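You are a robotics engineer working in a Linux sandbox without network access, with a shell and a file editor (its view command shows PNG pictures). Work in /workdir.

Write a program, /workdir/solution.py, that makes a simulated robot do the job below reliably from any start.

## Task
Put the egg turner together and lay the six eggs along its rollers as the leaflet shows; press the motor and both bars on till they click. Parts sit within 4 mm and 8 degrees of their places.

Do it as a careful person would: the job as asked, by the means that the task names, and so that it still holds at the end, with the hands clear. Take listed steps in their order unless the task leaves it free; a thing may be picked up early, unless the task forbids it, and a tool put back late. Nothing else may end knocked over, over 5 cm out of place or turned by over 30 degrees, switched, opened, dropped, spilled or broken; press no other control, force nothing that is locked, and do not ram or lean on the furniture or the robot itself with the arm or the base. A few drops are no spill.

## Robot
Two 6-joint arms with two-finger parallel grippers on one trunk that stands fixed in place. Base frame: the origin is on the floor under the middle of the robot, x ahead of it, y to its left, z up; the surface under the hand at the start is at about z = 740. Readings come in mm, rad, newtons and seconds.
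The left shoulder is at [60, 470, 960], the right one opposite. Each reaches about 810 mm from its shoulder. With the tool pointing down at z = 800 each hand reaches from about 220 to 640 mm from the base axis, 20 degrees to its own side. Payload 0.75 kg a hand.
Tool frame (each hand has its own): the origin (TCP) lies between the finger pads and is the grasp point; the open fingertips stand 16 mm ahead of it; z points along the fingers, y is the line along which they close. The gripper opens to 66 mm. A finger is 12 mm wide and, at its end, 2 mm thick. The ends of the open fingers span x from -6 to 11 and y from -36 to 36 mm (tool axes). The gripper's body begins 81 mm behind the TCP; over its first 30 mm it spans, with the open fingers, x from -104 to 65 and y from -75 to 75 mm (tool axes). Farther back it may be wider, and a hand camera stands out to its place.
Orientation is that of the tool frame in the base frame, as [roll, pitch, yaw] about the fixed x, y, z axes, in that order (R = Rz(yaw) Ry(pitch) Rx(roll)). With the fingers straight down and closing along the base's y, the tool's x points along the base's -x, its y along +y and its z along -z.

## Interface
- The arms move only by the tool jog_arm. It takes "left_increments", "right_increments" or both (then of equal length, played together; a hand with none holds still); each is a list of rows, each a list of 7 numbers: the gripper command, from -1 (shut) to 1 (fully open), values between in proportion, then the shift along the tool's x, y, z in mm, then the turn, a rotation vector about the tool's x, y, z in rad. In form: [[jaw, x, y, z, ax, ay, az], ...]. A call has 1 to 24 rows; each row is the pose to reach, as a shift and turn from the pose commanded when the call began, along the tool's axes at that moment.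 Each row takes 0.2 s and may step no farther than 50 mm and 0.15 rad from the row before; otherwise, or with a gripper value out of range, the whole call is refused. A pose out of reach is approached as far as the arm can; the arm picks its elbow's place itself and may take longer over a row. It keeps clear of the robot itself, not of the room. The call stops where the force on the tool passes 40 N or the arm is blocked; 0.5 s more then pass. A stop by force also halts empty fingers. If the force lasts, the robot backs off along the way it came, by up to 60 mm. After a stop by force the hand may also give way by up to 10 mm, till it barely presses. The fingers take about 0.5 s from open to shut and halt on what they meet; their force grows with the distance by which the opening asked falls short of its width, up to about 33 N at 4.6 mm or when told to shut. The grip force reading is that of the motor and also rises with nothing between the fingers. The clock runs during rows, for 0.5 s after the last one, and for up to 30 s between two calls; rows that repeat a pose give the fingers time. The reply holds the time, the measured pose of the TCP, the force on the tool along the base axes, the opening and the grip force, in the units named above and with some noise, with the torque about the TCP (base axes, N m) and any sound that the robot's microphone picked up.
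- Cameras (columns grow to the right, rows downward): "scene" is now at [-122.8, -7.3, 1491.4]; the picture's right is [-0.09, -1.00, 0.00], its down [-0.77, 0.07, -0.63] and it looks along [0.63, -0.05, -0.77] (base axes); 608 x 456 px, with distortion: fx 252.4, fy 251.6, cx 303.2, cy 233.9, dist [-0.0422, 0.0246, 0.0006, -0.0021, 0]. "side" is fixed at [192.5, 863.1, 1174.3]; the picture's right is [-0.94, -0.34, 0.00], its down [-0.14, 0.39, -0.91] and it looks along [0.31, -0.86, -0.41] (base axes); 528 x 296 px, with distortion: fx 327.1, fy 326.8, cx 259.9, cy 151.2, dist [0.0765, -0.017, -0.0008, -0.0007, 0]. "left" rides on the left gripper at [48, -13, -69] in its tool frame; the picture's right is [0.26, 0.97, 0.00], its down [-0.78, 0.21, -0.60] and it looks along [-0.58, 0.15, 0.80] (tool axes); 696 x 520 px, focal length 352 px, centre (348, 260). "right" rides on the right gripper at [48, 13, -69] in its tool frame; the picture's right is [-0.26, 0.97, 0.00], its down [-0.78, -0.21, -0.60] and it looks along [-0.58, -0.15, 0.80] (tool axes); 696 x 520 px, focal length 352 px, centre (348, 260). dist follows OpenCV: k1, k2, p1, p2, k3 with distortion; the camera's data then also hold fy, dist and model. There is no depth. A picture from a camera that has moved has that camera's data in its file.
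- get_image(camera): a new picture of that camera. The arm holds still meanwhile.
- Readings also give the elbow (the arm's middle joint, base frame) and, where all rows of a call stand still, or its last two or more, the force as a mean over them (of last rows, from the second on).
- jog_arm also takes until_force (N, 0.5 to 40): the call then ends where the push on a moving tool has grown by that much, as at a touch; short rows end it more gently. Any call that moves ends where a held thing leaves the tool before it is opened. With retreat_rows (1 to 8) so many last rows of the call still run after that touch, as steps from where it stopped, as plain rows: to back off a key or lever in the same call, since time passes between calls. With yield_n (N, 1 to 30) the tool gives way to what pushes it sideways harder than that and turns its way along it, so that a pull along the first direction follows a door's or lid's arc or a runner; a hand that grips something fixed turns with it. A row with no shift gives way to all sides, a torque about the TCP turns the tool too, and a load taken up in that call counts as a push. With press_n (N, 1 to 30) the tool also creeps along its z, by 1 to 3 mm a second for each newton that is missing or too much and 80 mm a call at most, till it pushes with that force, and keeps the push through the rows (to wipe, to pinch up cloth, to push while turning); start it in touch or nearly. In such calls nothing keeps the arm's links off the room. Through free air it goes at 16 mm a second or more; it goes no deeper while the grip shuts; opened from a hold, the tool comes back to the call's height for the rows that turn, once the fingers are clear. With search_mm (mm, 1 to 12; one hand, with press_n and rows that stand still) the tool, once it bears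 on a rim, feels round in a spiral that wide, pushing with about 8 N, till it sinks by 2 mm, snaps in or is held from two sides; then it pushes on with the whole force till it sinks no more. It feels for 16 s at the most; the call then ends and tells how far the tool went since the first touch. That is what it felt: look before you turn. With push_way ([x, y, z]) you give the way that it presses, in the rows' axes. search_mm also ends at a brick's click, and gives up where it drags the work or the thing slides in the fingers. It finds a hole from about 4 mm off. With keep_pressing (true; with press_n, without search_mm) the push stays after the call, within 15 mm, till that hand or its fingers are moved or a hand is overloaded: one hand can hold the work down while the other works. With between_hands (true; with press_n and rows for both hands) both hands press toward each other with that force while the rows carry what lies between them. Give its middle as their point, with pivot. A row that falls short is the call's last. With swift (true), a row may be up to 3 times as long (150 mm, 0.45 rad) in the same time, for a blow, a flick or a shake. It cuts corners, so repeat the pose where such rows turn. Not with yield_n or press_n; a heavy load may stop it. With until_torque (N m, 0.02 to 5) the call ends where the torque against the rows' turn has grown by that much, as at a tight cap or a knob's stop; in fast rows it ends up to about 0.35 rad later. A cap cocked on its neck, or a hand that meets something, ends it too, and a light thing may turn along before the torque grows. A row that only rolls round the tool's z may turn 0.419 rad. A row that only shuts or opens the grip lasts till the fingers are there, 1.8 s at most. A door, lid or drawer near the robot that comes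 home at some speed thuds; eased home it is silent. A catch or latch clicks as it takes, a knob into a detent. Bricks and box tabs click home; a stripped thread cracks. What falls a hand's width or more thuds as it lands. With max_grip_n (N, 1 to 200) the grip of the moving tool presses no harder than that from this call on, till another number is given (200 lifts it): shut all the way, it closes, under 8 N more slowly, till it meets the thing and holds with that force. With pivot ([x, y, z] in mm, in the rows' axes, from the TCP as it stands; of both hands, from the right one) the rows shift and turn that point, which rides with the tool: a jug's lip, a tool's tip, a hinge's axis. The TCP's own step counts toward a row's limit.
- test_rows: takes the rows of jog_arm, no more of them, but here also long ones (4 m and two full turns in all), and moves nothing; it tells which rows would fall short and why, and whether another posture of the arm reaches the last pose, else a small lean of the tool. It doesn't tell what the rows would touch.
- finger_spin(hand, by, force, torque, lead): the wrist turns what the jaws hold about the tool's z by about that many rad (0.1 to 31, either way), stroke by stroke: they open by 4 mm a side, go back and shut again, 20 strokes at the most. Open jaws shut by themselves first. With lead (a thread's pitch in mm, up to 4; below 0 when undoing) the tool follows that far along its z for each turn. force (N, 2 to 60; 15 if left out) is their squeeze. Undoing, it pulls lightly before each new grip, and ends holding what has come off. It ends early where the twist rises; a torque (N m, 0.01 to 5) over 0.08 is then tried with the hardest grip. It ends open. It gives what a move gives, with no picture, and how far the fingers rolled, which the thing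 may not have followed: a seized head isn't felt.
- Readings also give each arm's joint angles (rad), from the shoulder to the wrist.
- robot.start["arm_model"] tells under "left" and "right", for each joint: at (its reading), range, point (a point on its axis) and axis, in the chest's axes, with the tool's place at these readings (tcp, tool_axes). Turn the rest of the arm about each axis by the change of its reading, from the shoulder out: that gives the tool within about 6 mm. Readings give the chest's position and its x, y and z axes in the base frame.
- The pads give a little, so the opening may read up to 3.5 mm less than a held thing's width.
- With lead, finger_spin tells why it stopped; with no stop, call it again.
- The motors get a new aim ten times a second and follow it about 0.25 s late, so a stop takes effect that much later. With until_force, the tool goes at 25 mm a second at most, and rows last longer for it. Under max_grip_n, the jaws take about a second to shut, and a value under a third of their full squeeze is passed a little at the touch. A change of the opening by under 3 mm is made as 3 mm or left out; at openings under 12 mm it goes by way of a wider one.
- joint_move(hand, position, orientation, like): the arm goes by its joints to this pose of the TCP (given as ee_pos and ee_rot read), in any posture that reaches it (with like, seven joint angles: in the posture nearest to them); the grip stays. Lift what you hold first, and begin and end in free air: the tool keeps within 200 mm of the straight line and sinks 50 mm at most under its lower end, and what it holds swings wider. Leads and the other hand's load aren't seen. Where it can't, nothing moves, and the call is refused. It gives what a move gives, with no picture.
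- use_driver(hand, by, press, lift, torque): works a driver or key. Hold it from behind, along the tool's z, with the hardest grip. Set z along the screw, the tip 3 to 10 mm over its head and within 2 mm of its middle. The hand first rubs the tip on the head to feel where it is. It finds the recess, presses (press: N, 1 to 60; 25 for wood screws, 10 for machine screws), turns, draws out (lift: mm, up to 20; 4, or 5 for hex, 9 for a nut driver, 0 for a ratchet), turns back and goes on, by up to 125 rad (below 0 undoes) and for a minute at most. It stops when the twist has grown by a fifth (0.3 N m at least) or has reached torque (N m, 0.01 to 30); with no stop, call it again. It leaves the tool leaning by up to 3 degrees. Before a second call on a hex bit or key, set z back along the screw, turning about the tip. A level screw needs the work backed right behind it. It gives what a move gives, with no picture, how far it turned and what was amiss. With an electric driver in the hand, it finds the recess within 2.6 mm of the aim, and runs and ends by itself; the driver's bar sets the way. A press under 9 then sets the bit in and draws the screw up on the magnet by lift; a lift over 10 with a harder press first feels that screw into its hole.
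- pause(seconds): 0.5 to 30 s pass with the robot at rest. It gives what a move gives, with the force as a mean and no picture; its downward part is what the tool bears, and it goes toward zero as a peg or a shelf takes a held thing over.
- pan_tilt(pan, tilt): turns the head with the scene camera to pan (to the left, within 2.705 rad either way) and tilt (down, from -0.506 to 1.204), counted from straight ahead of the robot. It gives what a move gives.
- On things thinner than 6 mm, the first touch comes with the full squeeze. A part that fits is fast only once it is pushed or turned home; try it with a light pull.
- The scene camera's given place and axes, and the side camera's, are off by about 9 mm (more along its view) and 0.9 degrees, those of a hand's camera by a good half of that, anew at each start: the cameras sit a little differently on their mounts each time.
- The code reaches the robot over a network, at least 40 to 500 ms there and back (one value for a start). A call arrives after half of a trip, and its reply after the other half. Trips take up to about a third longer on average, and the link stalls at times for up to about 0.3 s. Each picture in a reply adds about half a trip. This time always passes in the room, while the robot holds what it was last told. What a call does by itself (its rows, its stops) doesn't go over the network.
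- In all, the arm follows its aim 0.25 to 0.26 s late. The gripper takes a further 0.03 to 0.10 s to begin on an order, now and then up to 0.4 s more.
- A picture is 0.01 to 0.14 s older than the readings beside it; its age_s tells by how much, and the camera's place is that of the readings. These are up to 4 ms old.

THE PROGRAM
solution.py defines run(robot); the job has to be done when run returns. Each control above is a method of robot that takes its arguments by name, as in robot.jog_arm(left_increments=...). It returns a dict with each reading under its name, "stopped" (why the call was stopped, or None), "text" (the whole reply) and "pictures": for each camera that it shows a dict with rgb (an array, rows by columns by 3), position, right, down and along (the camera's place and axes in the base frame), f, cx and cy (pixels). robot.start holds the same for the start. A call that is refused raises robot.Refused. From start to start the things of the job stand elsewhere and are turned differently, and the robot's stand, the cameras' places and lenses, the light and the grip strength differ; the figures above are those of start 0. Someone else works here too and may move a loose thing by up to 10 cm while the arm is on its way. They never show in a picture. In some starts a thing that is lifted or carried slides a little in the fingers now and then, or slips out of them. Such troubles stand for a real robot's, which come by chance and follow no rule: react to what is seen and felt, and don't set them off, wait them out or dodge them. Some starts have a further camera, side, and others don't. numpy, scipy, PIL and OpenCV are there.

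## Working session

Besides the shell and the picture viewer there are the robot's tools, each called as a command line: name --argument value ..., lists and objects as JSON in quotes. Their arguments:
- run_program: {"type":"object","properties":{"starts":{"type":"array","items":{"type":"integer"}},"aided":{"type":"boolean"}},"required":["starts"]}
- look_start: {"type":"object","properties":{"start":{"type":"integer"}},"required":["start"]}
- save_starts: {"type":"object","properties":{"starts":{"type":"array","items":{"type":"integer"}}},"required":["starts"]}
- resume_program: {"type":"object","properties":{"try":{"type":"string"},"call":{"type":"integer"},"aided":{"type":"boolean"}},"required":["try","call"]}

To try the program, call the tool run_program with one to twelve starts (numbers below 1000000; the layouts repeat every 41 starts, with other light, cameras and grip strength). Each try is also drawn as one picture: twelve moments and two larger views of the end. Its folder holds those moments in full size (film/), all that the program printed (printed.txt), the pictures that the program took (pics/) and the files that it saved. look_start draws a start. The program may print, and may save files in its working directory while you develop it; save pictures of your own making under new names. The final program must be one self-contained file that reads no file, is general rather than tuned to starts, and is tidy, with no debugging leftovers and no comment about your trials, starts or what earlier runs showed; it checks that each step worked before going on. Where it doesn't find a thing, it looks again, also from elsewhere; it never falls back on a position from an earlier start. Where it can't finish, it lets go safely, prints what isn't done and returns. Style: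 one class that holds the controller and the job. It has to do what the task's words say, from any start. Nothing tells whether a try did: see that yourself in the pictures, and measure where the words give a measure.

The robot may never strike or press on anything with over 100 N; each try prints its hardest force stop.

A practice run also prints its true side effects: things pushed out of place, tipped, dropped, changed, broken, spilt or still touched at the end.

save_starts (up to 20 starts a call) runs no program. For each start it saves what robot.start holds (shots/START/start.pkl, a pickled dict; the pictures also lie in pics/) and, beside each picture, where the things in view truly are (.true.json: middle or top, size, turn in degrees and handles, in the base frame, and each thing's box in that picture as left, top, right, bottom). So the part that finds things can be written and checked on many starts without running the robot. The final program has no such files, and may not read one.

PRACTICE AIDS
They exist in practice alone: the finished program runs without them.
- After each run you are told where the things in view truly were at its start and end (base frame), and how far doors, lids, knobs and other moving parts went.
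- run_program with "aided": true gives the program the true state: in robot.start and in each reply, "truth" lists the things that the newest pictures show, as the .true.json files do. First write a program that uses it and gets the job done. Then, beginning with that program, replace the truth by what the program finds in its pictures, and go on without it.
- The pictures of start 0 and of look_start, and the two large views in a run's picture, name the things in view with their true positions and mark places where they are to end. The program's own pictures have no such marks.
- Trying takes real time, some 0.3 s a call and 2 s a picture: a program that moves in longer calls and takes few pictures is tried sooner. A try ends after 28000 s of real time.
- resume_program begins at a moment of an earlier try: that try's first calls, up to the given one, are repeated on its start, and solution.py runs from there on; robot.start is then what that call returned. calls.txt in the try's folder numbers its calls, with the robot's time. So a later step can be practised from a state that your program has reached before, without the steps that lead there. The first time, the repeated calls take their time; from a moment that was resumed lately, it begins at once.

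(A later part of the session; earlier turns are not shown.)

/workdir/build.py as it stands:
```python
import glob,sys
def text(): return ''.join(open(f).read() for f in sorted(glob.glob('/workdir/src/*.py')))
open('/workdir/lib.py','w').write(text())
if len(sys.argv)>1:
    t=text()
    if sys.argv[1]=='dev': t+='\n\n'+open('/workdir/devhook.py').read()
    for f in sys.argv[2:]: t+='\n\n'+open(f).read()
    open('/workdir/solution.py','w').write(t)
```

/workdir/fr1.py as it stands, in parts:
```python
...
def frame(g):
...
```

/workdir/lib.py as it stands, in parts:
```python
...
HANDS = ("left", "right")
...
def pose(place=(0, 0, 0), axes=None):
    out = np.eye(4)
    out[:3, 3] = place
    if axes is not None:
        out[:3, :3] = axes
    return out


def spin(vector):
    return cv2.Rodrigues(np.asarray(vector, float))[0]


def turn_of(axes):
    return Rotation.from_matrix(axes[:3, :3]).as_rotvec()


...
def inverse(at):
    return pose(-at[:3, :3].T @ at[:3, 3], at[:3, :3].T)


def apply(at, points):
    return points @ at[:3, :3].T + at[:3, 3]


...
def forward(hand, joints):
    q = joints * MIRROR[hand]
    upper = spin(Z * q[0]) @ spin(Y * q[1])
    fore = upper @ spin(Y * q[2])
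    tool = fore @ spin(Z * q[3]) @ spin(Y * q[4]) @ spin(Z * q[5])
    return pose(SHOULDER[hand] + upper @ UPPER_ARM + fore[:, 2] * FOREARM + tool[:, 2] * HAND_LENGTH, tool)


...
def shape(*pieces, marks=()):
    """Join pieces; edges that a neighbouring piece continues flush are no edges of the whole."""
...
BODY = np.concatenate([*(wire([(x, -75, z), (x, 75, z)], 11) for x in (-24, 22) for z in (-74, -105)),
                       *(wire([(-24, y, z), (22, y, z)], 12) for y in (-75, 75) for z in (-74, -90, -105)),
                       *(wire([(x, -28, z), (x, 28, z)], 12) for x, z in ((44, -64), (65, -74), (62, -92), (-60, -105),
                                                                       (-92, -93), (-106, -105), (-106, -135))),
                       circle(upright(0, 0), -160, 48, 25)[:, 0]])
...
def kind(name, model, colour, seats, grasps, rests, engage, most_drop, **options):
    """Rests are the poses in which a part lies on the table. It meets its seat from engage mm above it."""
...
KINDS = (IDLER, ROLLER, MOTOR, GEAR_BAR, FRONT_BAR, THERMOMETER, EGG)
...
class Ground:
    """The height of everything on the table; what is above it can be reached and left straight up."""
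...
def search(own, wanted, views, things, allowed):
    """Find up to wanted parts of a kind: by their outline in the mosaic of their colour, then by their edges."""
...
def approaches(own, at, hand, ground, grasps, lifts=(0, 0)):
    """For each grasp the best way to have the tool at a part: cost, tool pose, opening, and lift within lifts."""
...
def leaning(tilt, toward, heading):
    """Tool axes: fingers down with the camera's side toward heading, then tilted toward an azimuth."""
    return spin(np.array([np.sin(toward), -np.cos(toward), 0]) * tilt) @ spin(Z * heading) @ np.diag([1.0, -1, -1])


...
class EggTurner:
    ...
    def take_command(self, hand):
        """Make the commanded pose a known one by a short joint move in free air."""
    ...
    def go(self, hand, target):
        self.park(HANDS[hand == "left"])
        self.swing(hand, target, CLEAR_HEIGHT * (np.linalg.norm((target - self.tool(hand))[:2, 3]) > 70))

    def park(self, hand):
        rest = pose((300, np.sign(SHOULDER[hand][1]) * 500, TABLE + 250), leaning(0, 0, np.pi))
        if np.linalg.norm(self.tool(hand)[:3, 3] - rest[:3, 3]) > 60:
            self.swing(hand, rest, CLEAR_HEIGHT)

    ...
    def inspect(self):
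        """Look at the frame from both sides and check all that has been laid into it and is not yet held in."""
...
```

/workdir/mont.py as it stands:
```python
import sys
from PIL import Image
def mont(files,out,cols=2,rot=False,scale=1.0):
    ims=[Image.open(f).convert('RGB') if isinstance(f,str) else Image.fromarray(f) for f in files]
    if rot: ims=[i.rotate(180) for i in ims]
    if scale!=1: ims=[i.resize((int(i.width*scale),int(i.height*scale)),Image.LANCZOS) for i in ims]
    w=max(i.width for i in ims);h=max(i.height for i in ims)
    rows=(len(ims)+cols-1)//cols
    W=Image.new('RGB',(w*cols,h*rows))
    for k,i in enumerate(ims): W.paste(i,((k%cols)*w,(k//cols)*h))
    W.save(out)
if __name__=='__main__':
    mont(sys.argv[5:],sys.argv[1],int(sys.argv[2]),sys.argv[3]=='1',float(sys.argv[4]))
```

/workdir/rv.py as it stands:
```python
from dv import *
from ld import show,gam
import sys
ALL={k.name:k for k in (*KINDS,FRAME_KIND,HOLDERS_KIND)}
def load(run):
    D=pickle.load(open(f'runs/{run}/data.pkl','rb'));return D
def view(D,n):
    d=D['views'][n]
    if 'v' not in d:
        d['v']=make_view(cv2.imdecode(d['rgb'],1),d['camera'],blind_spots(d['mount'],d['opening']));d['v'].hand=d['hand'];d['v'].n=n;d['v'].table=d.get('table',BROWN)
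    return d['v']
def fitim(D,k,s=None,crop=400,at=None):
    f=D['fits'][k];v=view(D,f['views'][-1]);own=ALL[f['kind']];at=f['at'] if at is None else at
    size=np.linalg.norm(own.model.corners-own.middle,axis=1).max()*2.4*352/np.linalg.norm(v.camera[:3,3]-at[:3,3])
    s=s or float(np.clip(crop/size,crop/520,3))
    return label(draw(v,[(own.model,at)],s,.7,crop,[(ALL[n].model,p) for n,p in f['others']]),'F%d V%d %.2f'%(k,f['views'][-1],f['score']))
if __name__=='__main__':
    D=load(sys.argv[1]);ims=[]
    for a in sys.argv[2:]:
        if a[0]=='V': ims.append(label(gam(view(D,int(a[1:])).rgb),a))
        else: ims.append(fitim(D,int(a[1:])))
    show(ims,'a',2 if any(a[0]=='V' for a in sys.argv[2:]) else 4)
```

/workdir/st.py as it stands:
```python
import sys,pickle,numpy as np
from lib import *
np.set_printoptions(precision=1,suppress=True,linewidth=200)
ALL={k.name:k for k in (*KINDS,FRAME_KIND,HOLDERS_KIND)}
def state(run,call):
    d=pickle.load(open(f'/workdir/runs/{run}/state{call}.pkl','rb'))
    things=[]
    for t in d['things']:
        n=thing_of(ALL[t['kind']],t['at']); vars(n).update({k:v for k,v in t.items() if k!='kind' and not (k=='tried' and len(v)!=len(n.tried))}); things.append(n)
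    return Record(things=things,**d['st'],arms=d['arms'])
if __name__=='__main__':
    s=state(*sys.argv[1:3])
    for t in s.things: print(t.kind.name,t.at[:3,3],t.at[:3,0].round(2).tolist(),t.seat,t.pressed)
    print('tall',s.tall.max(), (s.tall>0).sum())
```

```bash
cd /workdir && ls runs/028_start10 runs/028_start10/pics | head -60; tail -30 runs/028_start10/log.txt; tail -5 runs/028_start10/calls.txt; df -h . ; free -m
```

```text
runs/028_start10:
calls.txt
film
film.png
log.txt
pics
printed.txt
solution.py

runs/028_start10/pics:
000_left.json
000_left.png
000_right.json
000_right.png
000_scene.json
000_scene.png
000_side.json
000_side.png
008_right.json
008_right.png
011_right.json
011_right.png
015_right.json
015_right.png
019_right.json
019_right.png
022_right.json
022_right.png
027_right.json
027_right.png
034_left.json
034_left.png
037_left.json
037_left.png
040_left.json
040_left.png
044_left.json
044_left.png
047_left.json
047_left.png
050_left.json
050_left.png
054_left.json
054_left.png
056_left.json
056_left.png
059_left.json
059_left.png
061_left.json
061_left.png
064_left.json
064_left.png
072_right.json
072_right.png
074_right.json
074_right.png
076_right.json
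076_right.png
079_right.json
079_right.png
      miss [-0.2  0.4  1.1] [3.5 1.4 2.2]
    travel right <[ 409.7  -42.6 1027.4] t8> 
      #51 jog_arm r 23 F [-4.8 -1.8 -1.6] w 66.0 0.0  
      #52 jog_arm r 22 F [-6.  -7.6 -4.3] w 66.0 0.1  
      miss [ 0.6 -1.8  0. ] [-0.8  0.7  3.1]
    look V17
    travel right <[ 409.3 -116.5 1033.8] t8> 
      #54 jog_arm r 10 F [5.7 7.  1.8] w 66.0 0.1  
      miss [-2.7 -0.7 -1.2] [2.2 7.8 3.9]
    look V18
    travel right <[ 449.5 -213.  1038.1] t8> 
      #56 jog_arm r 9 F [5.9 5.1 1. ] w 66.0 0.1  
      miss [ 1.4  1.3 -0.2] [-0.3 -2.3  3.5]
    look V19
    travel right <[ 449.5 -286.4 1033.5] t18> 
      #58 jog_arm r 9 F [5.7 4.1 2.1] w 66.0 0.1  
      miss [ 1.4 -0.2 -1.3] [1.9 4.5 2.3]
    look V20
    travel right <[ 449.5 -406.4 1033.5] t18> 
      #60 jog_arm r 13 F [6.5 1.9 1.8] w 66.0 0.1  
      miss [ 0.6  0.  -1.1] [ 3.6  3.  -4. ]
    look V21
    travel right <[ 449.5 -526.4 1033.5] t18> 
      #62 jog_arm r 11 F [5.8 0.4 0.6] w 66.0 0.1  
      miss [ 0.9 -0.6 -1. ] [-0.5 -0.2 -0.4]
    look V22
    -> [V12,V13,V14,V15,V16,V17,V18,V19,V20,V21,V22]
  SOLVE 46 [ 417.7 -101.   740. ] [ 417.8 -100.8  740. ] [(array([ 15. ,  16.8, -17.3, -49.2,   2.1,  -8.7]), array([-0.3, -1.1,  2.4])), (array([  5.5,  -3.3,   1.5, -24.6,  -5.6, -46.7]), array([ 0.3,  1.1, -0.7]))] res 1.6
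  SOLVE 46 [ 417.5 -100.6  740. ] [ 417.5 -100.4  740. ] [(array([ 14.6,  14.3, -15.2, -49. ,   2.5,  -7.7]), array([-0.5, -1.2,  1.6])), (array([  6.8,  -3.3,   1.8, -24.9,  -5.8, -46.6]), array([ 0.5,  1.2, -0.6]))] res 1.6
  find_parts [V12,V13,V14,V15,V16,V17,V18,V19,V20,V21,V22] (t=158)
59 151.5 s get_image
60 155.1 s jog_arm
61 155.3 s get_image
62 158.5 s jog_arm
63 158.8 s get_image
Filesystem      Size  Used Avail Use% Mounted on
/dev/vda        252G  5.6G   76G   7% /
               total        used        free      shared  buff/cache   available
Mem:            3984         345        3689          13         147        3639
Swap:              0           0           0
```

```bash
cd /workdir && cat runs/028_start10/printed.txt; dmesg 2>/dev/null | tail -5; ls -la --time-style=full-iso runs/028_start*/log.txt runs/028_start*/calls.txt runs/028_start*/solution.py| awk '{print $7,$9}'; cat runs/028_start10/pics/079_right.json; cat dv.py ld.py | head -80
```

```text
00:00:00.000000000 runs/028_start10/calls.txt
00:54:25.874424047 runs/028_start10/log.txt
00:52:28.406376971 runs/028_start10/solution.py
00:00:00.000000000 runs/028_start3/calls.txt
01:16:45.366480544 runs/028_start3/log.txt
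00:52:27.121356192 runs/028_start3/solution.py
00:00:00.000000000 runs/028_start4/calls.txt
01:39:52.642539057 runs/028_start4/log.txt
00:52:27.795675335 runs/028_start4/solution.py
00:00:00.000000000 runs/028_start5/calls.txt
01:27:19.786507303 runs/028_start5/log.txt
00:52:43.437059992 runs/028_start5/solution.py
00:00:00.000000000 runs/028_start6/calls.txt
01:36:58.718531721 runs/028_start6/log.txt
00:52:42.704945039 runs/028_start6/solution.py
00:00:00.000000000 runs/028_start7/calls.txt
01:18:04.058483863 runs/028_start7/log.txt
00:52:44.826537716 runs/028_start7/solution.py
00:00:00.000000000 runs/028_start8/calls.txt
01:29:10.190511959 runs/028_start8/log.txt
00:52:43.593806304 runs/028_start8/solution.py
00:00:00.000000000 runs/028_start9/calls.txt
01:24:07.786499205 runs/028_start9/log.txt
00:52:28.905419238 runs/028_start9/solution.py
{"position": [430.3, -312.9, 1110.3], "right": [-0.9537, 0.2917, -0.074], "down": [0.2494, 0.9037, 0.3481], "along": [0.1684, 0.3134, -0.9345], "f": 352.0, "cx": 348.0, "cy": 260.0, "age_s": 0.031}import pickle,numpy as np,cv2,time
from lib import *
from mont import mont
np.set_printoptions(precision=2,suppress=True,linewidth=170)
def draw(view,items,s=1.0,gamma=.7,crop=None,others=()):
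    im=cv2.resize((255*(view.rgb/255.)**gamma).astype(np.uint8),None,fx=s,fy=s,interpolation=cv2.INTER_CUBIC)
    allu=[]
    for m,at in items:
        l=contour(m,at,view,others,most=100000);u=(l.spots+.5)*s-.5;t=l.normals[:,::-1]*[1,-1];allu.append(u)
        for a,b in zip(u,t): cv2.line(im,tuple(np.round((a-b*1.2)*16).astype(int).tolist()),tuple(np.round((a+b*1.2)*16).astype(int).tolist()),(0,60,255) if im[int(a[1]),int(a[0])].sum()>250 else (0,255,255),1,cv2.LINE_AA,4)
    if crop:
        u=np.concatenate(allu); c=((u.min(0)+u.max(0))/2).astype(int) if len(u) else np.array([348*s,260*s],int)
        x=int(np.clip(c[0]-crop//2,0,im.shape[1]-crop));y=int(np.clip(c[1]-crop//2,0,im.shape[0]-crop));im=im[y:y+crop,x:x+crop]
    return np.ascontiguousarray(im)
def label(im,t): cv2.putText(im,str(t),(4,18),0,.55,(0,0,0),3);cv2.putText(im,str(t),(4,18),0,.55,(255,255,255),1);return im
def ba(make,g,free,obs,reach,its=3,prior=1.,loose=(30,30,30,.3,.3,.3),verbose=True):
    """obs: list of dict(view, at, key, pre=fn(g) optional, make optional). Observations with the same key share a pose correction (in camera axes)."""
    keys=sorted({o['key'] for o in obs});n=len(free)+6*len(keys);M=[]
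    cache={}
    def mod(o,k):
        kk=(o.get('arg'),k)
        if kk not in cache:
            gg=g if k is None else {**g,k:g[k]+1e-2}
            cache[kk]=make(gg,o['arg']) if 'arg' in o else make(gg)
        return cache[kk]
    for o in obs:
        v=o['view'];m=mod(o,None);l=contour(m,o['at'],v,o.get('others',()),most=2000)
        if len(l.index)<8: continue
        w,s=edge_profiles(v,l,reach);ah=apply(l.seen,l.points);J=[]
        P0=outline(m,l.eye)[0]
        for k in free:
            P=outline(mod(o,k),l.eye)[0]
            if len(P)!=len(P0): J.append(np.zeros(len(ah)));continue
            d=P[l.index]-l.points; d[np.linalg.norm(d,axis=1)>1.5]=0
            J.append(((pixels(apply(l.seen,l.points+d))-l.spots)*l.normals).sum(1)/1e-2)
        push=np.c_[l.normals,-(l.normals*ah[:,:2]).sum(1)/ah[:,2]]*FOCAL/ah[:,2:]
        J=np.c_[np.array(J).T.reshape(len(ah),-1),push,np.cross(ah-[0,0,100],push)]
        M.append((np.r_[np.arange(len(free)),len(free)+6*keys.index(o['key'])+np.arange(6)].astype(int),J,w,s,o))
    x=np.zeros(n);K=np.diag(np.r_[np.full(len(free),prior),np.tile(1/np.square(loose),len(keys))])
    for sp in np.geomspace(reach/1.6,max(reach/4,.8),8):
        H=K.copy();b=-K@x;sc=[]
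        for ix,J,w,s,o in M:
            now=J@x[ix];t,wt=matches(w,s,now,sp);H[np.ix_(ix,ix)]+=J.T@(J*wt[:,None]);b[ix]+=J.T@(wt*(t-now))
            o['score']=np.minimum((s*(np.abs(w-now[:,None])<1.3)).max(1)/.3,1).mean();sc.append(o['score'])
        x+=np.linalg.solve(H,b)
    for o in obs:
        d=x[len(free)+6*keys.index(o['key']):][:6];C=o['view'].camera@pose((0,0,100));o['at']=C@screw(d)@inverse(C)@o['at']
    g={**g,**{k:g[k]+x[i] for i,k in enumerate(free)}}
    if verbose:print(reach,round(np.mean(sc),3),{k:round(float(g[k]),2) for k in free})
    return g
MOUNT={'left':pose((49.5,-12.7,-69.9),Rotation.from_matrix(np.array([[.2565,.9666,0],[-.7753,.206,-.597],[-.5772,.153,.8022]]).T).as_matrix()),
'right':pose((48.3,13.2,-69.9),Rotation.from_matrix(np.array([[-.2552,.9669,0],[-.7758,-.2046,-.5969],[-.5771,-.1528,.8022]]).T).as_matrix())}
from dv import *
def load(path):
    D=pickle.load(open(path,'rb'));V=[]
    for d in D['views']:
        h=d['hand'];z,m=D['arms'][h]
        rgb=cv2.imdecode(d['rgb'],1)
        v=Record(rgb=rgb,camera=forward(h,d['read']+z)@m,hand=h,tag=d['tag'],opening=d['opening'],mount=m,other=d.get('other'),read=d['read'])
        V.append(v)
    return D,V
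def full(v):
    w=make_view(v.rgb,v.camera,silhouette(fingers(round(v.opening)),inverse(v.mount),grow=4));w.hand=v.hand;w.tag=v.tag;w.mount=v.mount;w.opening=v.opening;return w
def show(ims,name,cols=3):
    h=max(i.shape[0] for i in ims);w=max(i.shape[1] for i in ims);rows=(len(ims)+cols-1)//cols
    o=np.zeros((rows*h,cols*w,3),np.uint8)
    for k,i in enumerate(ims):o[k//cols*h:][:i.shape[0],k%cols*w:][:,:i.shape[1]]=i
    cv2.imwrite('/workdir/v/'+name+'.png',o[...,::-1])
def gam(r,g=.7): return (255*(r/255.)**g).astype(np.uint8)
def ba2(make,g,free,objs,reach,prior=.3,loose=(30,30,30,.3,.3,.3),verbose=True,vs=(.4,.002)):
    """objs: list of dict(at, views, others, loose). shared world pose, small per-view corrections"""
    nf=len(free);n=nf+sum(6+6*len(o['views']) for o in objs);M=[];ms=[make(g)]+[make({**g,k:g[k]+1e-2}) for k in free];K=[np.full(nf,prior)];p=nf
    for o in objs:
        o['ix']=p;p+=6;K.append(1/np.square(o.get('loose',loose)));o.setdefault('corr',[np.zeros(6) for v in o['views']])
        for v,c in zip(o['views'],o['corr']):
            K.append(1/np.square([vs[0]]*3+[vs[1]]*3));at=nudged(o['at'],c)
            l=contour(ms[0],at,v,o.get('others',()),most=2000);p+=6
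            if len(l.index)<8: continue
            w,s=edge_profiles(v,l,reach);ah=apply(l.seen,l.points);J=[];P0=outline(ms[0],l.eye)[0]
            for m in ms[1:]:
```

```bash
cd /workdir && grep -h "^calls" runs/028_start*/printed.txt; cat pt.py
```

```text
calls 739 views 173 t 1709.3 cpu 141
calls 1260 views 254 t 3268.0 cpu 129
calls 1013 views 223 t 2447.0 cpu 148
calls 1380 views 253 t 2931.0 cpu 152
calls 615 views 166 t 1687.2 cpu 145
calls 1080 views 194 t 2408.2 cpu 118
calls 801 views 200 t 2078.2 cpu 133
from dv import *
import sys,lib
ALL={k.name:k for k in (*KINDS,FRAME_KIND,HOLDERS_KIND)}
def desc(t): return 't%d/%d'%(np.degrees(np.arccos(-t[2,2])),np.degrees(np.arcsin(abs(t[2,1]))))
def sim(things,tall):
    frame,holders=things[0].at,things[1].at
    for own in KINDS:
        for n in range(14):
            if sum(t.kind is own and t.seat is not None for t in things)==len(own.seats): break
            t0=time.time();m=plan(own,things,frame,holders,tall)
            if m is None: print('  ',own.name,'NONE',[t.at[:3,3].round() for t in things if t.kind is own and t.seat is None]);break
            seat=[k for k,s in enumerate(own.seats) if np.allclose(frame@s,m.goal)]
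            print('   %s %s%s %s->%s g%d c%.1f pick[%.1f %s o%d] place[%.1f %s o%d l%.1f] %.1fs'%(own.name[:5],m.hand[0],'*' if m.thing.seat is not None else '',m.thing.at[:2,3].round(),seat or m.goal[:2,3].round(),m.grasp,m.cost,m.pick.cost,desc(m.pick.tool),m.pick.opening,m.place.cost,desc(m.place.tool),m.place.opening,m.place.lift,time.time()-t0))
            m.thing.at=m.goal;m.thing.seat=seat[0] if seat else None
if __name__=='__main__':
  for s in sys.argv[1:]:
    T,tall=pickle.load(open(f'v/scene{s}.pkl','rb'));things=[thing_of(ALL[n],a) for n,a in T]
    print('start',s,things[0].at[:3,3]);sim(things,tall)
```

```bash
cd /workdir && python build.py && cat > why.py <<'E'
from st import *
import sys
def desc(t): return 't%d/%d'%(np.degrees(np.arccos(-t[2,2])),np.degrees(np.arcsin(abs(t[2,1]))))
run,call,name=sys.argv[1:4]
s=state(run,call);own=[k for k in KINDS if k.name.startswith(name)][0]
print('frame',s.frame[:3,3])
for t in s.things:
    if t.kind is own:
        print(t.at[:3,3],t.at[:3,0].round(2).tolist(),t.seat)
        if t.seat is None:
            g=Ground(s.tall,[o for o in s.things if o is not t])
            print('   near',[(o.kind.name,o.at[:3,3].round().tolist()) for o in s.things if o is not t and np.linalg.norm((o.at-t.at)[:2,3])<90])
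            for h in HANDS:
                p=approaches(own,t.at,h,g,own.grasps);k=np.argmin([x.cost for x in p]);print('   pick',h,k,'%.1f'%p[k].cost,desc(p[k].tool),'l%.1f'%p[k].lift, 'n',sum(x.cost<60 for x in p))
                for j,seat in enumerate(own.seats):
                    if all(o.seat!=j for o in s.things if o.kind is own):
                        p=approaches(own,s.frame@seat,h,g,own.grasps,(own.least_drop,own.most_drop));k=np.argmin([x.cost for x in p]);print('      place',j,k,'%.1f'%p[k].cost,desc(p[k].tool),'l%.1f'%p[k].lift,'n',sum(x.cost<60 for x in p))
E
for a in "028_start4 1005 egg" "028_start5 356 mot" "028_start6 225 idl" "028_start7 277 mot" "028_start9 484 nar"; do echo "== $a"; python why.py $a; done
```

```text
== 028_start4 1005 egg
frame [468.6 -99.7 740.6]
[ 773.1 -381.8  756.2] [0.24, 0.97, -0.0] None
   near []
   pick left 0 inf t49/0 l0.0 n 0
      place 3 26 76.0 t36/22 l9.4 n 0
   pick right 30 77.1 t38/37 l6.4 n 0
      place 3 11 0.1 t0/0 l1.0 n 40
[411.1 -86.2 787.5] [1.0, 0.0, 0.0] 4
[ 476.  -141.9  787.5] [1.0, 0.01, 0.0] 0
[475.4 -85.9 787.5] [1.0, -0.01, 0.0] 1
[409.6 -30.  787.6] [1.0, 0.01, 0.0] 5
[476.1 -29.6 787.6] [1.0, -0.0, -0.0] 2
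== 028_start5 356 mot
frame [469.   -2.4 739.8]
== 028_start6 225 idl
frame [ 469.  -100.   739.9]
[527.3 -29.8 768.3] [-1.0, -0.02, -0.0] 2
[248.6 -10.7 739.1] [-0.37, -0.16, -0.92] None
   near []
   pick left 25 159.3 t22/11 l14.9 n 0
      place 0 0 inf t0/0 l0.0 n 0
   pick right 4 113.9 t27/16 l10.4 n 0
      place 0 2 0.3 t7/0 l1.0 n 24
[526.3 -86.4 768.2] [1.0, -0.01, -0.0] 1
== 028_start7 277 mot
frame [477.5 100.9 740. ]
[ 387.1 -366.4  742. ] [-0.99, 0.12, 0.01] None
   near []
   pick left 0 inf t50/0 l0.0 n 0
      place 0 4 37.8 t45/0 l4.9 n 3
   pick right 24 0.0 t0/0 l0.0 n 37
      place 0 1 60.2 t50/0 l6.4 n 0
== 028_start9 484 nar
frame [416.5 -52.2 739.8]
[225.9 215.3 740.2] [-1.0, 0.08, -0.0] None
   near []
   pick left 8 104.2 t0/0 l9.6 n 0
      place 0 98 0.1 t0/0 l0.5 n 126
   pick right 102 449.7 t19/0 l44.1 n 0
      place 0 98 0.0 t0/0 l0.5 n 126
```

```bash
cd /workdir && grep -h SOLVE runs/028_start*/log.txt | awk 'NR%2==0' | sed 's/array//g; s/  */ /g'; python st.py 028_start9 65; python st.py 028_start9 484 | grep -i bar; python rv.py 028_start9 V13 V14 V15 V16
```

```text
 SOLVE 46 [ 417.5 -100.6 740. ] [ 417.5 -100.4 740. ] [(([ 14.6, 14.3, -15.2, -49. , 2.5, -7.7]), ([-0.5, -1.2, 1.6])), (([ 6.8, -3.3, 1.8, -24.9, -5.8, -46.6]), ([ 0.5, 1.2, -0.6]))] res 1.6
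 SOLVE 46 [ 468.9 -100.3 740. ] [ 468.9 -100.2 740. ] [(([ -9. , 3.4, -10.9, 19.1, 7.9, 15.8]), ([ 0.3, -0.4, 0.2])), (([ 11.5, 1.1, -1.5, -29.9, -14.7, -61.9]), ([-0.3, 0.4, 0.1]))] res 1.7
 SOLVE 48 [ 466.8 -100. 740. ] [466.7 -99.9 740. ] [(([-11. , 7.4, -6.1, 22.2, 7.3, 11.6]), ([0.1, 0.2, 3. ])), (([ 3.5, 1.1, -0.1, -4.9, -8.2, 39.3]), ([-0.1, -0.2, 0.9]))] res 1.7
 SOLVE 48 [469.1 -2. 740. ] [469. -1.8 740. ] [(([ -9.5, 1.4, 0.3, 25.7, -23.4, -10.2]), ([-0.7, -1. , 2.3])), (([ 11.6, 2.9, -0.4, -44.4, -11.5, 73.5]), ([0.7, 1. , 0.6]))] res 1.7
 SOLVE 48 [ 468.8 -100.5 740. ] [ 468.8 -100.3 740. ] [(([-13.6, -5.8, 2.1, 39.1, 0.2, -17.5]), ([ 1.3, 0.6, -0. ])), (([ 7.6, -1.2, 4.3, -18.3, -29.7, 75.3]), ([-1.3, -0.6, 0.8]))] res 2.0
 SOLVE 46 [477.5 101.3 740. ] [477.4 101.4 740. ] [(([ -5.4, 7.7, -15.9, -0.4, -27.3, 53.1]), ([ 0.2, -0.9, -0.5])), (([ 14. , 5.4, -5.3, -35.5, -64.5, -13.9]), ([-0.2, 0.9, 1.4]))] res 1.5
 SOLVE 46 [ 464.9 -102.7 740. ] [ 464.9 -102.5 740. ] [(([-12.8, -2.6, -12.2, 45.3, 31.2, -49.8]), ([ 1.4, 0.5, -2.5])), (([ 4.8, -1.4, 3. , -23.1, -0.2, -79.7]), ([-1.4, -0.5, 0. ]))] res 2.1
 SOLVE 48 [416.7 -51.8 740. ] [416.7 -51.6 740. ] [(([ 7.3, 9.7, -18.4, -6.9, -1.6, -16.5]), ([-1.2, 0.5, -0.4])), (([-13.8, -1. , 6.5, 23.3, 4.7, 15.4]), ([ 1.2, -0.5, 1.3]))] res 1.6
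frame [416.7 -51.8 740. ] [1.0, -0.01, 0.0] None False
holders [416.7 -51.6 740. ] [1.0, -0.01, 0.0] None False
wide bar [264.3 -70.4 739.7] [1.0, 0.02, -0.0] None False
narrow bar [225.6 215.2 740. ] [-1.0, 0.08, -0.01] None False
roller [395.1 199.7 769.2] [1.0, -0.01, -0.0] None False
roller [394.8 150.7 768.8] [1.0, -0.01, -0.01] None False
roller [395.5 246.9 769.1] [1.0, -0.01, 0.0] None False
roller [413.3 397.1 758.1] [-0.49, 0.87, -0.01] None False
egg [ 623.3 -199.8  759.2] [0.15, -0.99, 0.02] None False
egg [589.1 -19.6 759.4] [-0.56, -0.83, 0.02] None False
egg [ 598.3 -367.6  759.2] [0.87, -0.5, -0.01] None False
egg [ 516.5 -387.9  767.8] [0.93, 0.37, -0.02] None False
egg [ 265.5 -474.2  760.2] [0.96, -0.29, -0.01] None False
egg [ 250.  -254.7  761.9] [0.86, -0.51, -0.01] None False
idler gear [597.9  75.4 755.1] [-0.86, 0.51, -0.07] None False
idler gear [614.4 174.9 753.3] [-0.55, -0.44, -0.71] None False
idler gear [290.2 327.9 752. ] [-0.59, 0.81, 0.02] None False
motor [ 334.3 -312.4  740.8] [-0.99, 0.13, 0.02] None False
thermometer [ 427.5 -237.4  779.1] [-0.06, -0.04, 1.0] None False
tall 330.0 83819
wide bar [474.8 -54.1 784.1] [-1.0, 0.0, -0.0] 0 True
narrow bar [225.9 215.3 740.2] [-1.0, 0.08, -0.0] None False
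```

View /workdir/v/a.png

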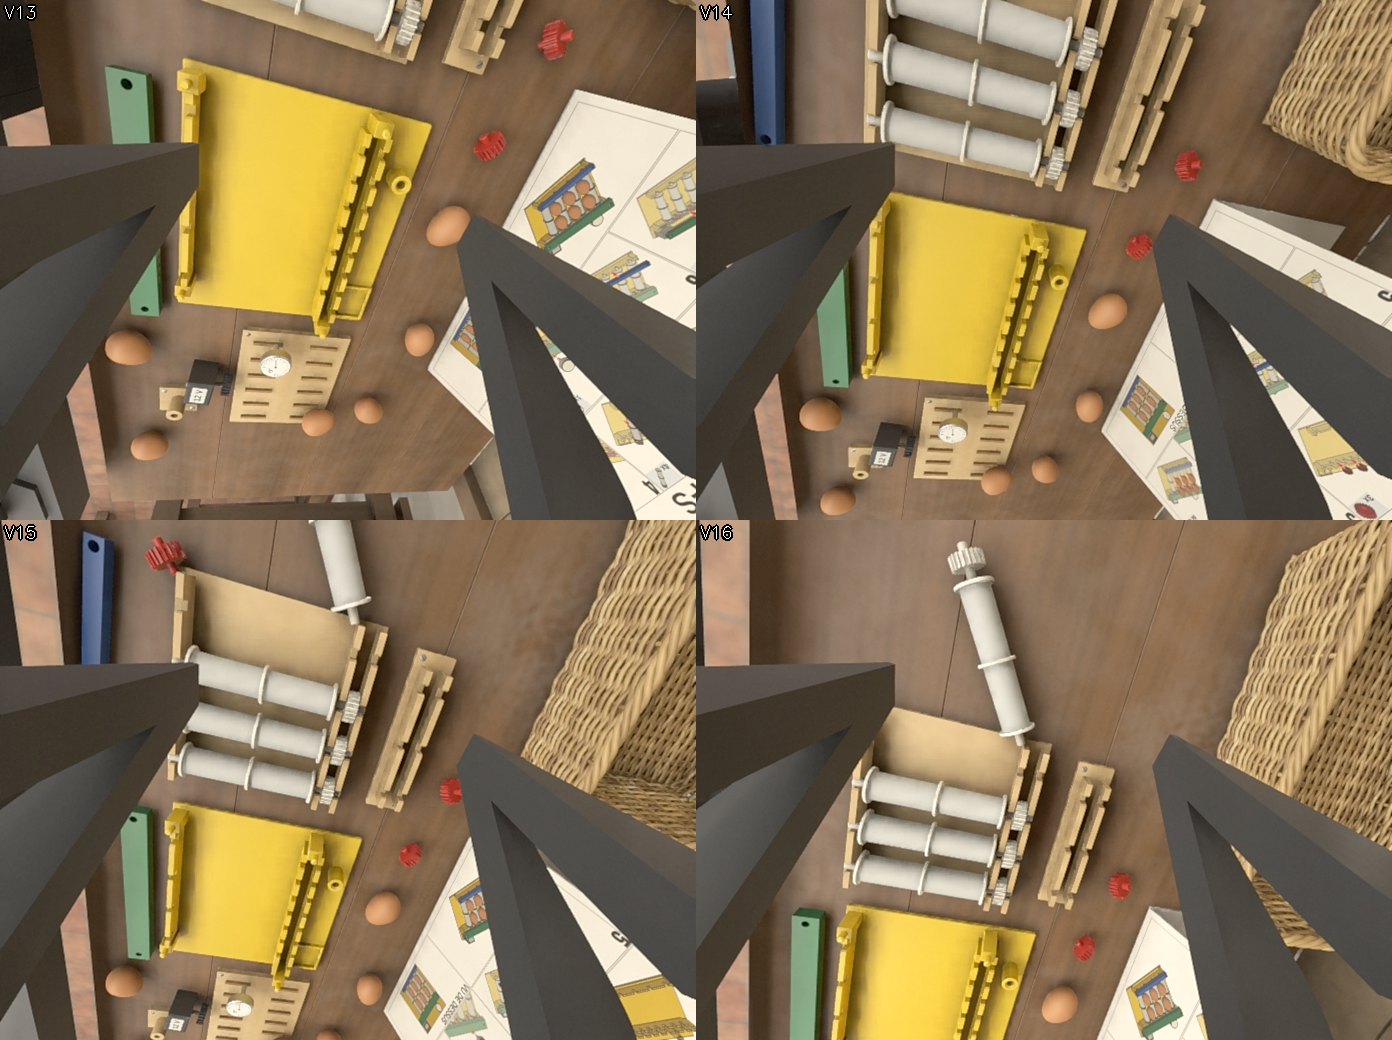

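```bash
cd /workdir && python - <<'E'
import cv2,glob,numpy as np
a=cv2.imread('start0/pics/000_side.png');b=cv2.imread('runs/028_start9/pics/000_scene.png')
fs=sorted(glob.glob('runs/028_start9/film/*'));print(fs)
c=cv2.imread(fs[0]);print(c.shape)
g=lambda x:(255*(x/255.)**.6).astype(np.uint8)
b=cv2.resize(g(b),(800,600));c=cv2.resize(g(c),(int(c.shape[1]*600/c.shape[0]),600))
cv2.imwrite('v/a.png',np.hstack([b,c]))
E
grep -h -i "body" runs/0*/log.txt | cut -c1-300 | sort | uniq -c | sort -rn | head
```

```text
['runs/028_start9/film/00_0s.png', 'runs/028_start9/film/01_63s.png', 'runs/028_start9/film/02_119s.png', 'runs/028_start9/film/03_194s.png', 'runs/028_start9/film/04_310s.png', 'runs/028_start9/film/05_487s.png', 'runs/028_start9/film/06_686s.png', 'runs/028_start9/film/07_899s.png', 'runs/028_start9/film/08_1108s.png', 'runs/028_start9/film/09_1370s.png', 'runs/028_start9/film/10_1692s.png', 'runs/028_start9/film/11_2078s.png']
(400, 640, 3)
```

View /workdir/v/a.png

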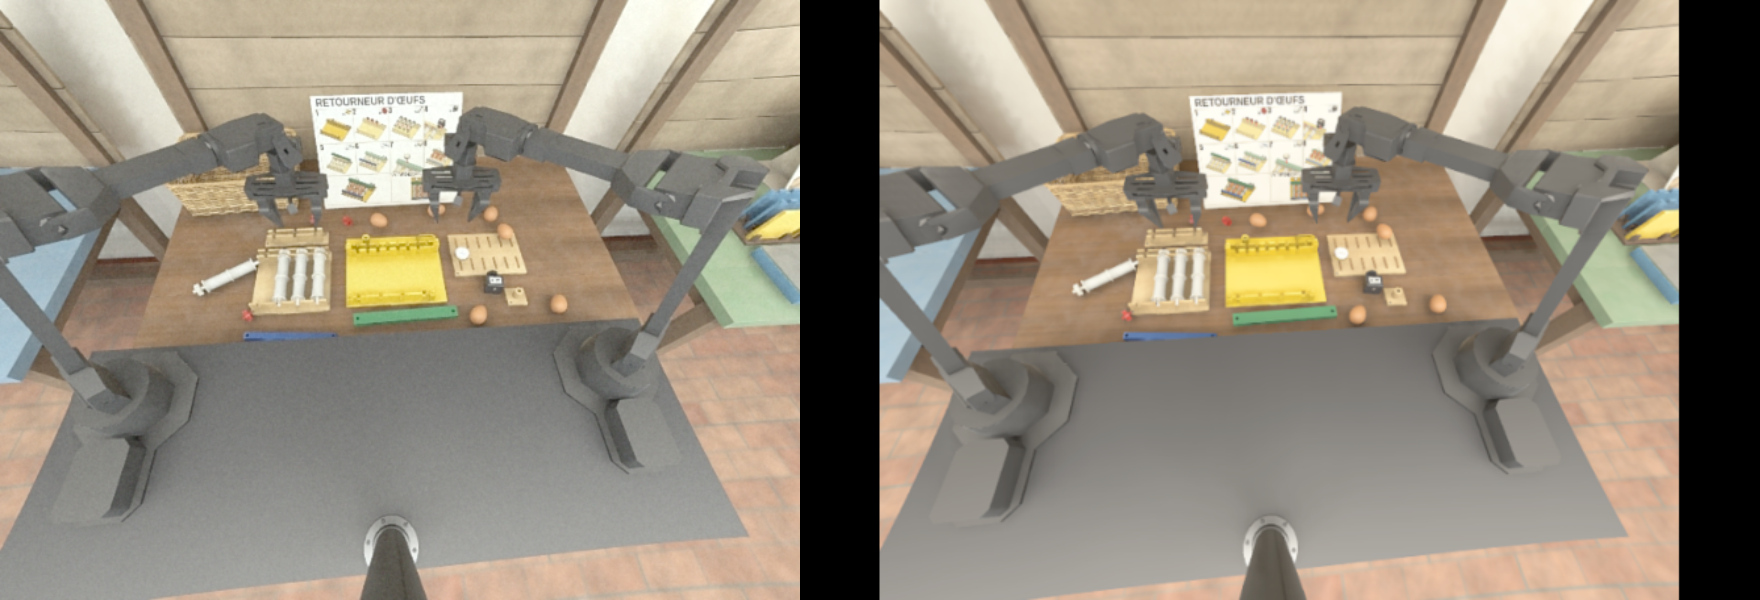

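```bash
cd /workdir && cat x_probe.py; ls -d runs/02[4-7]*; for d in runs/02[4-7]*; do grep -l -i "body" $d/printed.txt 2>/dev/null; done | head -2 | xargs -I{} sh -c 'echo {}; cut -c1-260 {} | head -30'
```

```text
def run(robot):
    import pickle
    e=EggTurner(robot);out=[]
    for hand in HANDS: e.take_command(hand)
    e.park('right')
    e.go('left',pose((380,150,900),leaning(0,0,np.pi)))
    hand='left';back=inverse(forward(hand,e.arms[hand].command))
    n=0
    for y in (120,):
      for tilt,toward in ((0,0),(20,0),(40,0),(40,-45),(50,-20),(40,-90)):
        for heading in (0,60,120,180,240,300):
            for z in (760,800):
                ax=leaning(*np.radians([tilt,toward,heading]))
                ps=[pose((x,y,z),ax) for x in np.arange(400,160,-10)]
                if np.isnan(backward(hand,ps[0])).any() or abs(backward(hand,ps[0])[5])>2.9: continue
                rows=[[1,*(back@p)[:3,3].tolist(),*turn_of(back@p).tolist()] for p in ps]
                try: t=robot.test_rows(left_increments=rows)['text']
                except robot.Refused as r: t='REF '+str(r)
                out.append((y,tilt,toward,heading,z,t))
                n+=1
                if n in (1,30): print(out[-1])
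    pickle.dump(out,open('probe.pkl','wb'))
runs/024_start0
runs/025_start1
runs/025_start2
runs/026_start2
runs/027_start1
runs/026_start2/printed.txt
(120, 0, 0, 0, 760, "left hand would fall short: row 21, 22, 23, 24 (row 21: the arm would meet the robot's body; short by 5.0 mm and 0.0 rad; no clear posture reaches the last pose from here)")
(120, 40, 0, 180, 800, "left hand would fall short: row 14, 15, 16, 17, 18, 19, 20, 21, 22, 23, 24 (row 14: the arm would meet the robot's body; short by 10.0 mm and 0.0 rad; no clear posture reaches the last pose from here)")
```

```bash
cd /workdir && cat > x_probe.py <<'E'
def run(robot):
    import pickle,re
    e=EggTurner(robot);out=[]
    for hand in HANDS: e.take_command(hand)
    e.park('right')
    e.go('left',pose((300,215,900),leaning(0,0,np.pi/2)))
    hand='left';back=inverse(forward(hand,e.arms[hand].command))
    def test(ps):
        rows=[[0,*(back@p)[:3,3].tolist(),*turn_of(back@p).tolist()] for p in ps]
        t=robot.test_rows(left_increments=rows)['text']
        m=re.search(r'row (\d+): ([^;]*); short by ([\d.]+)',t)
        return (int(m[1])-1,m[2],float(m[3])) if m else None
    for heading in (90,270):
      for side,lean in ((0,0),(5,0),(0,20),(0,-20),(0,40)):
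        res=[]
        for x in (200,215,225,235,245,255):
            ax=spin(Y*np.radians(side))@spin(X*np.radians(lean))@leaning(0,0,np.radians(heading))
            zs=np.arange(806,735,-3)
            ps=[pose((x,215,z),ax) for z in zs]
            r=test(ps)
            if r:
                z=zs[r[0]]+r[2];b=apply(pose((x,215,z),ax),BODY);b=b[b[:,0]<178]
                res.append('%d:%.0f(%s)'%(x,z,'%.0f'%b[:,2].min() if len(b) else '-')+('' if 'body' in r[1] else r[1][:12]))
            else: res.append('%d:ok'%x)
        print(heading,side,lean,*res)
E
python build.py x x_probe.py
```

```text
(no output)
```

run_program --starts '[9]'

```text
start 9: the program ran to its end; ended at 28 s after 65 calls; force stops 0; side effects: none; picture: runs/029_start9/film.png
truly, at the start (base frame, mm): egg roller middle [410.0, 398.0, 758.0], turned 30.0 degrees; egg roller middle [393.0, 248.0, 768.0], turned -90.0 degrees; egg roller middle [393.0, 201.0, 768.0], turned -90.0 degrees; egg roller middle [393.0, 152.0, 768.0], turned -90.0 degrees; idler gear middle [288.0, 329.0, 753.0], turned 37.0 degrees; idler gear middle [612.0, 178.0, 752.0], turned -121.0 degrees; idler gear middle [596.0, 78.0, 753.0], turned -122.0 degrees; dial thermometer middle [427.0, -236.0, 771.0], turned -41.0 degrees; pullet egg middle [599.0, -364.0, 760.0], turned -119.0 degrees; pullet egg middle [268.0, -473.0, 760.0], turned -107.0 degrees; pullet egg middle [517.0, -385.0, 768.0], turned -69.0 degrees; pullet egg middle [623.0, -196.0, 760.0], turned -171.0 degrees; pullet egg middle [588.0, -17.0, 760.0], turned 147.0 degrees; pullet egg middle [250.0, -254.0, 760.0], turned -121.0 degrees; turner motor middle [347.0, -312.0, 761.0], turned 83.0 degrees; wide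 gear bar middle [264.0, -69.0, 747.0], turned -89.0 degrees
truly, at the end (base frame, mm): egg roller middle [410.0, 398.0, 758.0], turned 30.0 degrees; egg roller middle [393.0, 248.0, 768.0], turned -90.0 degrees; egg roller middle [393.0, 201.0, 768.0], turned -90.0 degrees; egg roller middle [393.0, 152.0, 768.0], turned -90.0 degrees; idler gear middle [288.0, 329.0, 753.0], turned 37.0 degrees; idler gear middle [612.0, 178.0, 752.0], turned -121.0 degrees; idler gear middle [596.0, 78.0, 753.0], turned -122.0 degrees; dial thermometer middle [427.0, -236.0, 771.0], turned -41.0 degrees; pullet egg middle [599.0, -364.0, 760.0], turned -119.0 degrees; pullet egg middle [268.0, -473.0, 760.0], turned -107.0 degrees; pullet egg middle [517.0, -385.0, 768.0], turned -69.0 degrees; pullet egg middle [623.0, -196.0, 760.0], turned -171.0 degrees; pullet egg middle [588.0, -17.0, 760.0], turned 147.0 degrees; pullet egg middle [250.0, -254.0, 760.0], turned -121.0 degrees; turner motor middle [347.0, -312.0, 761.0], turned 83.0 degrees; wide gear bar middle [264.0, -69.0, 747.0], turned -89.0 degrees
90 0 0 200:839(903) 215:824(898) 225:814(888) 235:799(873) 245:764(838) 255:ok
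90 5 0 200:838(904) 215:821(899) 225:810(889) 235:758(837) 245:756(836) 255:ok
90 0 20 200:839(895) 215:827(888) 225:817(878) 235:805(866) 245:774(835) 255:ok
90 0 -20 200:841(886) 215:827(889) 225:818(880) 235:806(868) 245:773(835) 255:ok
90 0 40 200:841(853) 215:830(871) 225:822(863) 235:811(852) 245:792(833) 255:ok
270 0 0 200:835(899)joint 6 at i 215:834(908)joint 6 at i 225:834(908)joint 6 at i 235:832(906)joint 6 at i 245:833(907)joint 6 at i 255:832(-)joint 6 at i
270 5 0 200:840(906)joint 6 at i 215:839(917)joint 6 at i 225:840(919)joint 6 at i 235:839(918)joint 6 at i 245:837(917)joint 6 at i 255:837(-)joint 6 at i
270 0 20 200:835(880) 215:829(891)joint 6 at i 225:828(890)joint 6 at i 235:828(890)joint 6 at i 245:828(890)joint 6 at i 255:827(-)joint 6 at i
270 0 -20 200:844(900)joint 6 at i 215:843(904)joint 6 at i 225:842(903)joint 6 at i 235:841(902)joint 6 at i 245:840(901)joint 6 at i 255:840(-)joint 6 at i
270 0 40 200:837(852) 215:828(871) 225:823(866) 235:817(860) 245:791(834) 255:ok
```

```bash
cd /workdir && cat > x_probe.py <<'E'
def run(robot):
    import pickle,re
    e=EggTurner(robot);out=[]
    for hand in HANDS: e.take_command(hand)
    e.park('right')
    hand='left'
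    def test(ps):
        rows=[[0,*(back@p)[:3,3].tolist(),*turn_of(back@p).tolist()] for p in ps]
        t=robot.test_rows(left_increments=rows)['text']
        m=re.search(r'row (\d+): ([^;]*); short by ([\d.]+)',t)
        return (int(m[1])-1,m[2],float(m[3])) if m else None
    for y,heading in ((215,90),(60,90),(215,-90)):
      e.go('left',pose((300,y,930),leaning(0,0,np.radians(heading))))
      back=inverse(forward(hand,e.arms[hand].command))
      for side in (0,5,10,15,20,30):
        res=[]
        for x in (200,215,225,235,245,255):
            ax=spin(Y*np.radians(side))@leaning(0,0,np.radians(heading))
            zs=np.arange(900,735,-7)
            ps=[pose((x,y,z),ax) for z in zs]
            r=test(ps)
            if r:
                z=zs[r[0]]+r[2];b=apply(pose((x,y,z),ax),np.array([[0,75,-74.],[0,-75,-74]]));b=b[b[:,0].argmin()]
                res.append('%d:%.0f(%.0f,%.0f)'%(x,z,b[0],b[2])+('' if 'body' in r[1] else r[1][:7]))
            else: res.append('%d:ok'%x)
        print(y,heading,side,*res)
E
python build.py x x_probe.py; python - <<'E'
import truth,inspect
print(inspect.getsource(truth)[:900])
E
```

```text
import json,glob
def truth(i):
    seen={}
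    for f in sorted(glob.glob(f'/workdir/shots/{i}/pics/*.true.json')):
        for t in json.load(open(f))['things']:
            seen[(t['name'],tuple(t['centre']))]=t
    return [t for k,t in sorted(seen.items())]
```

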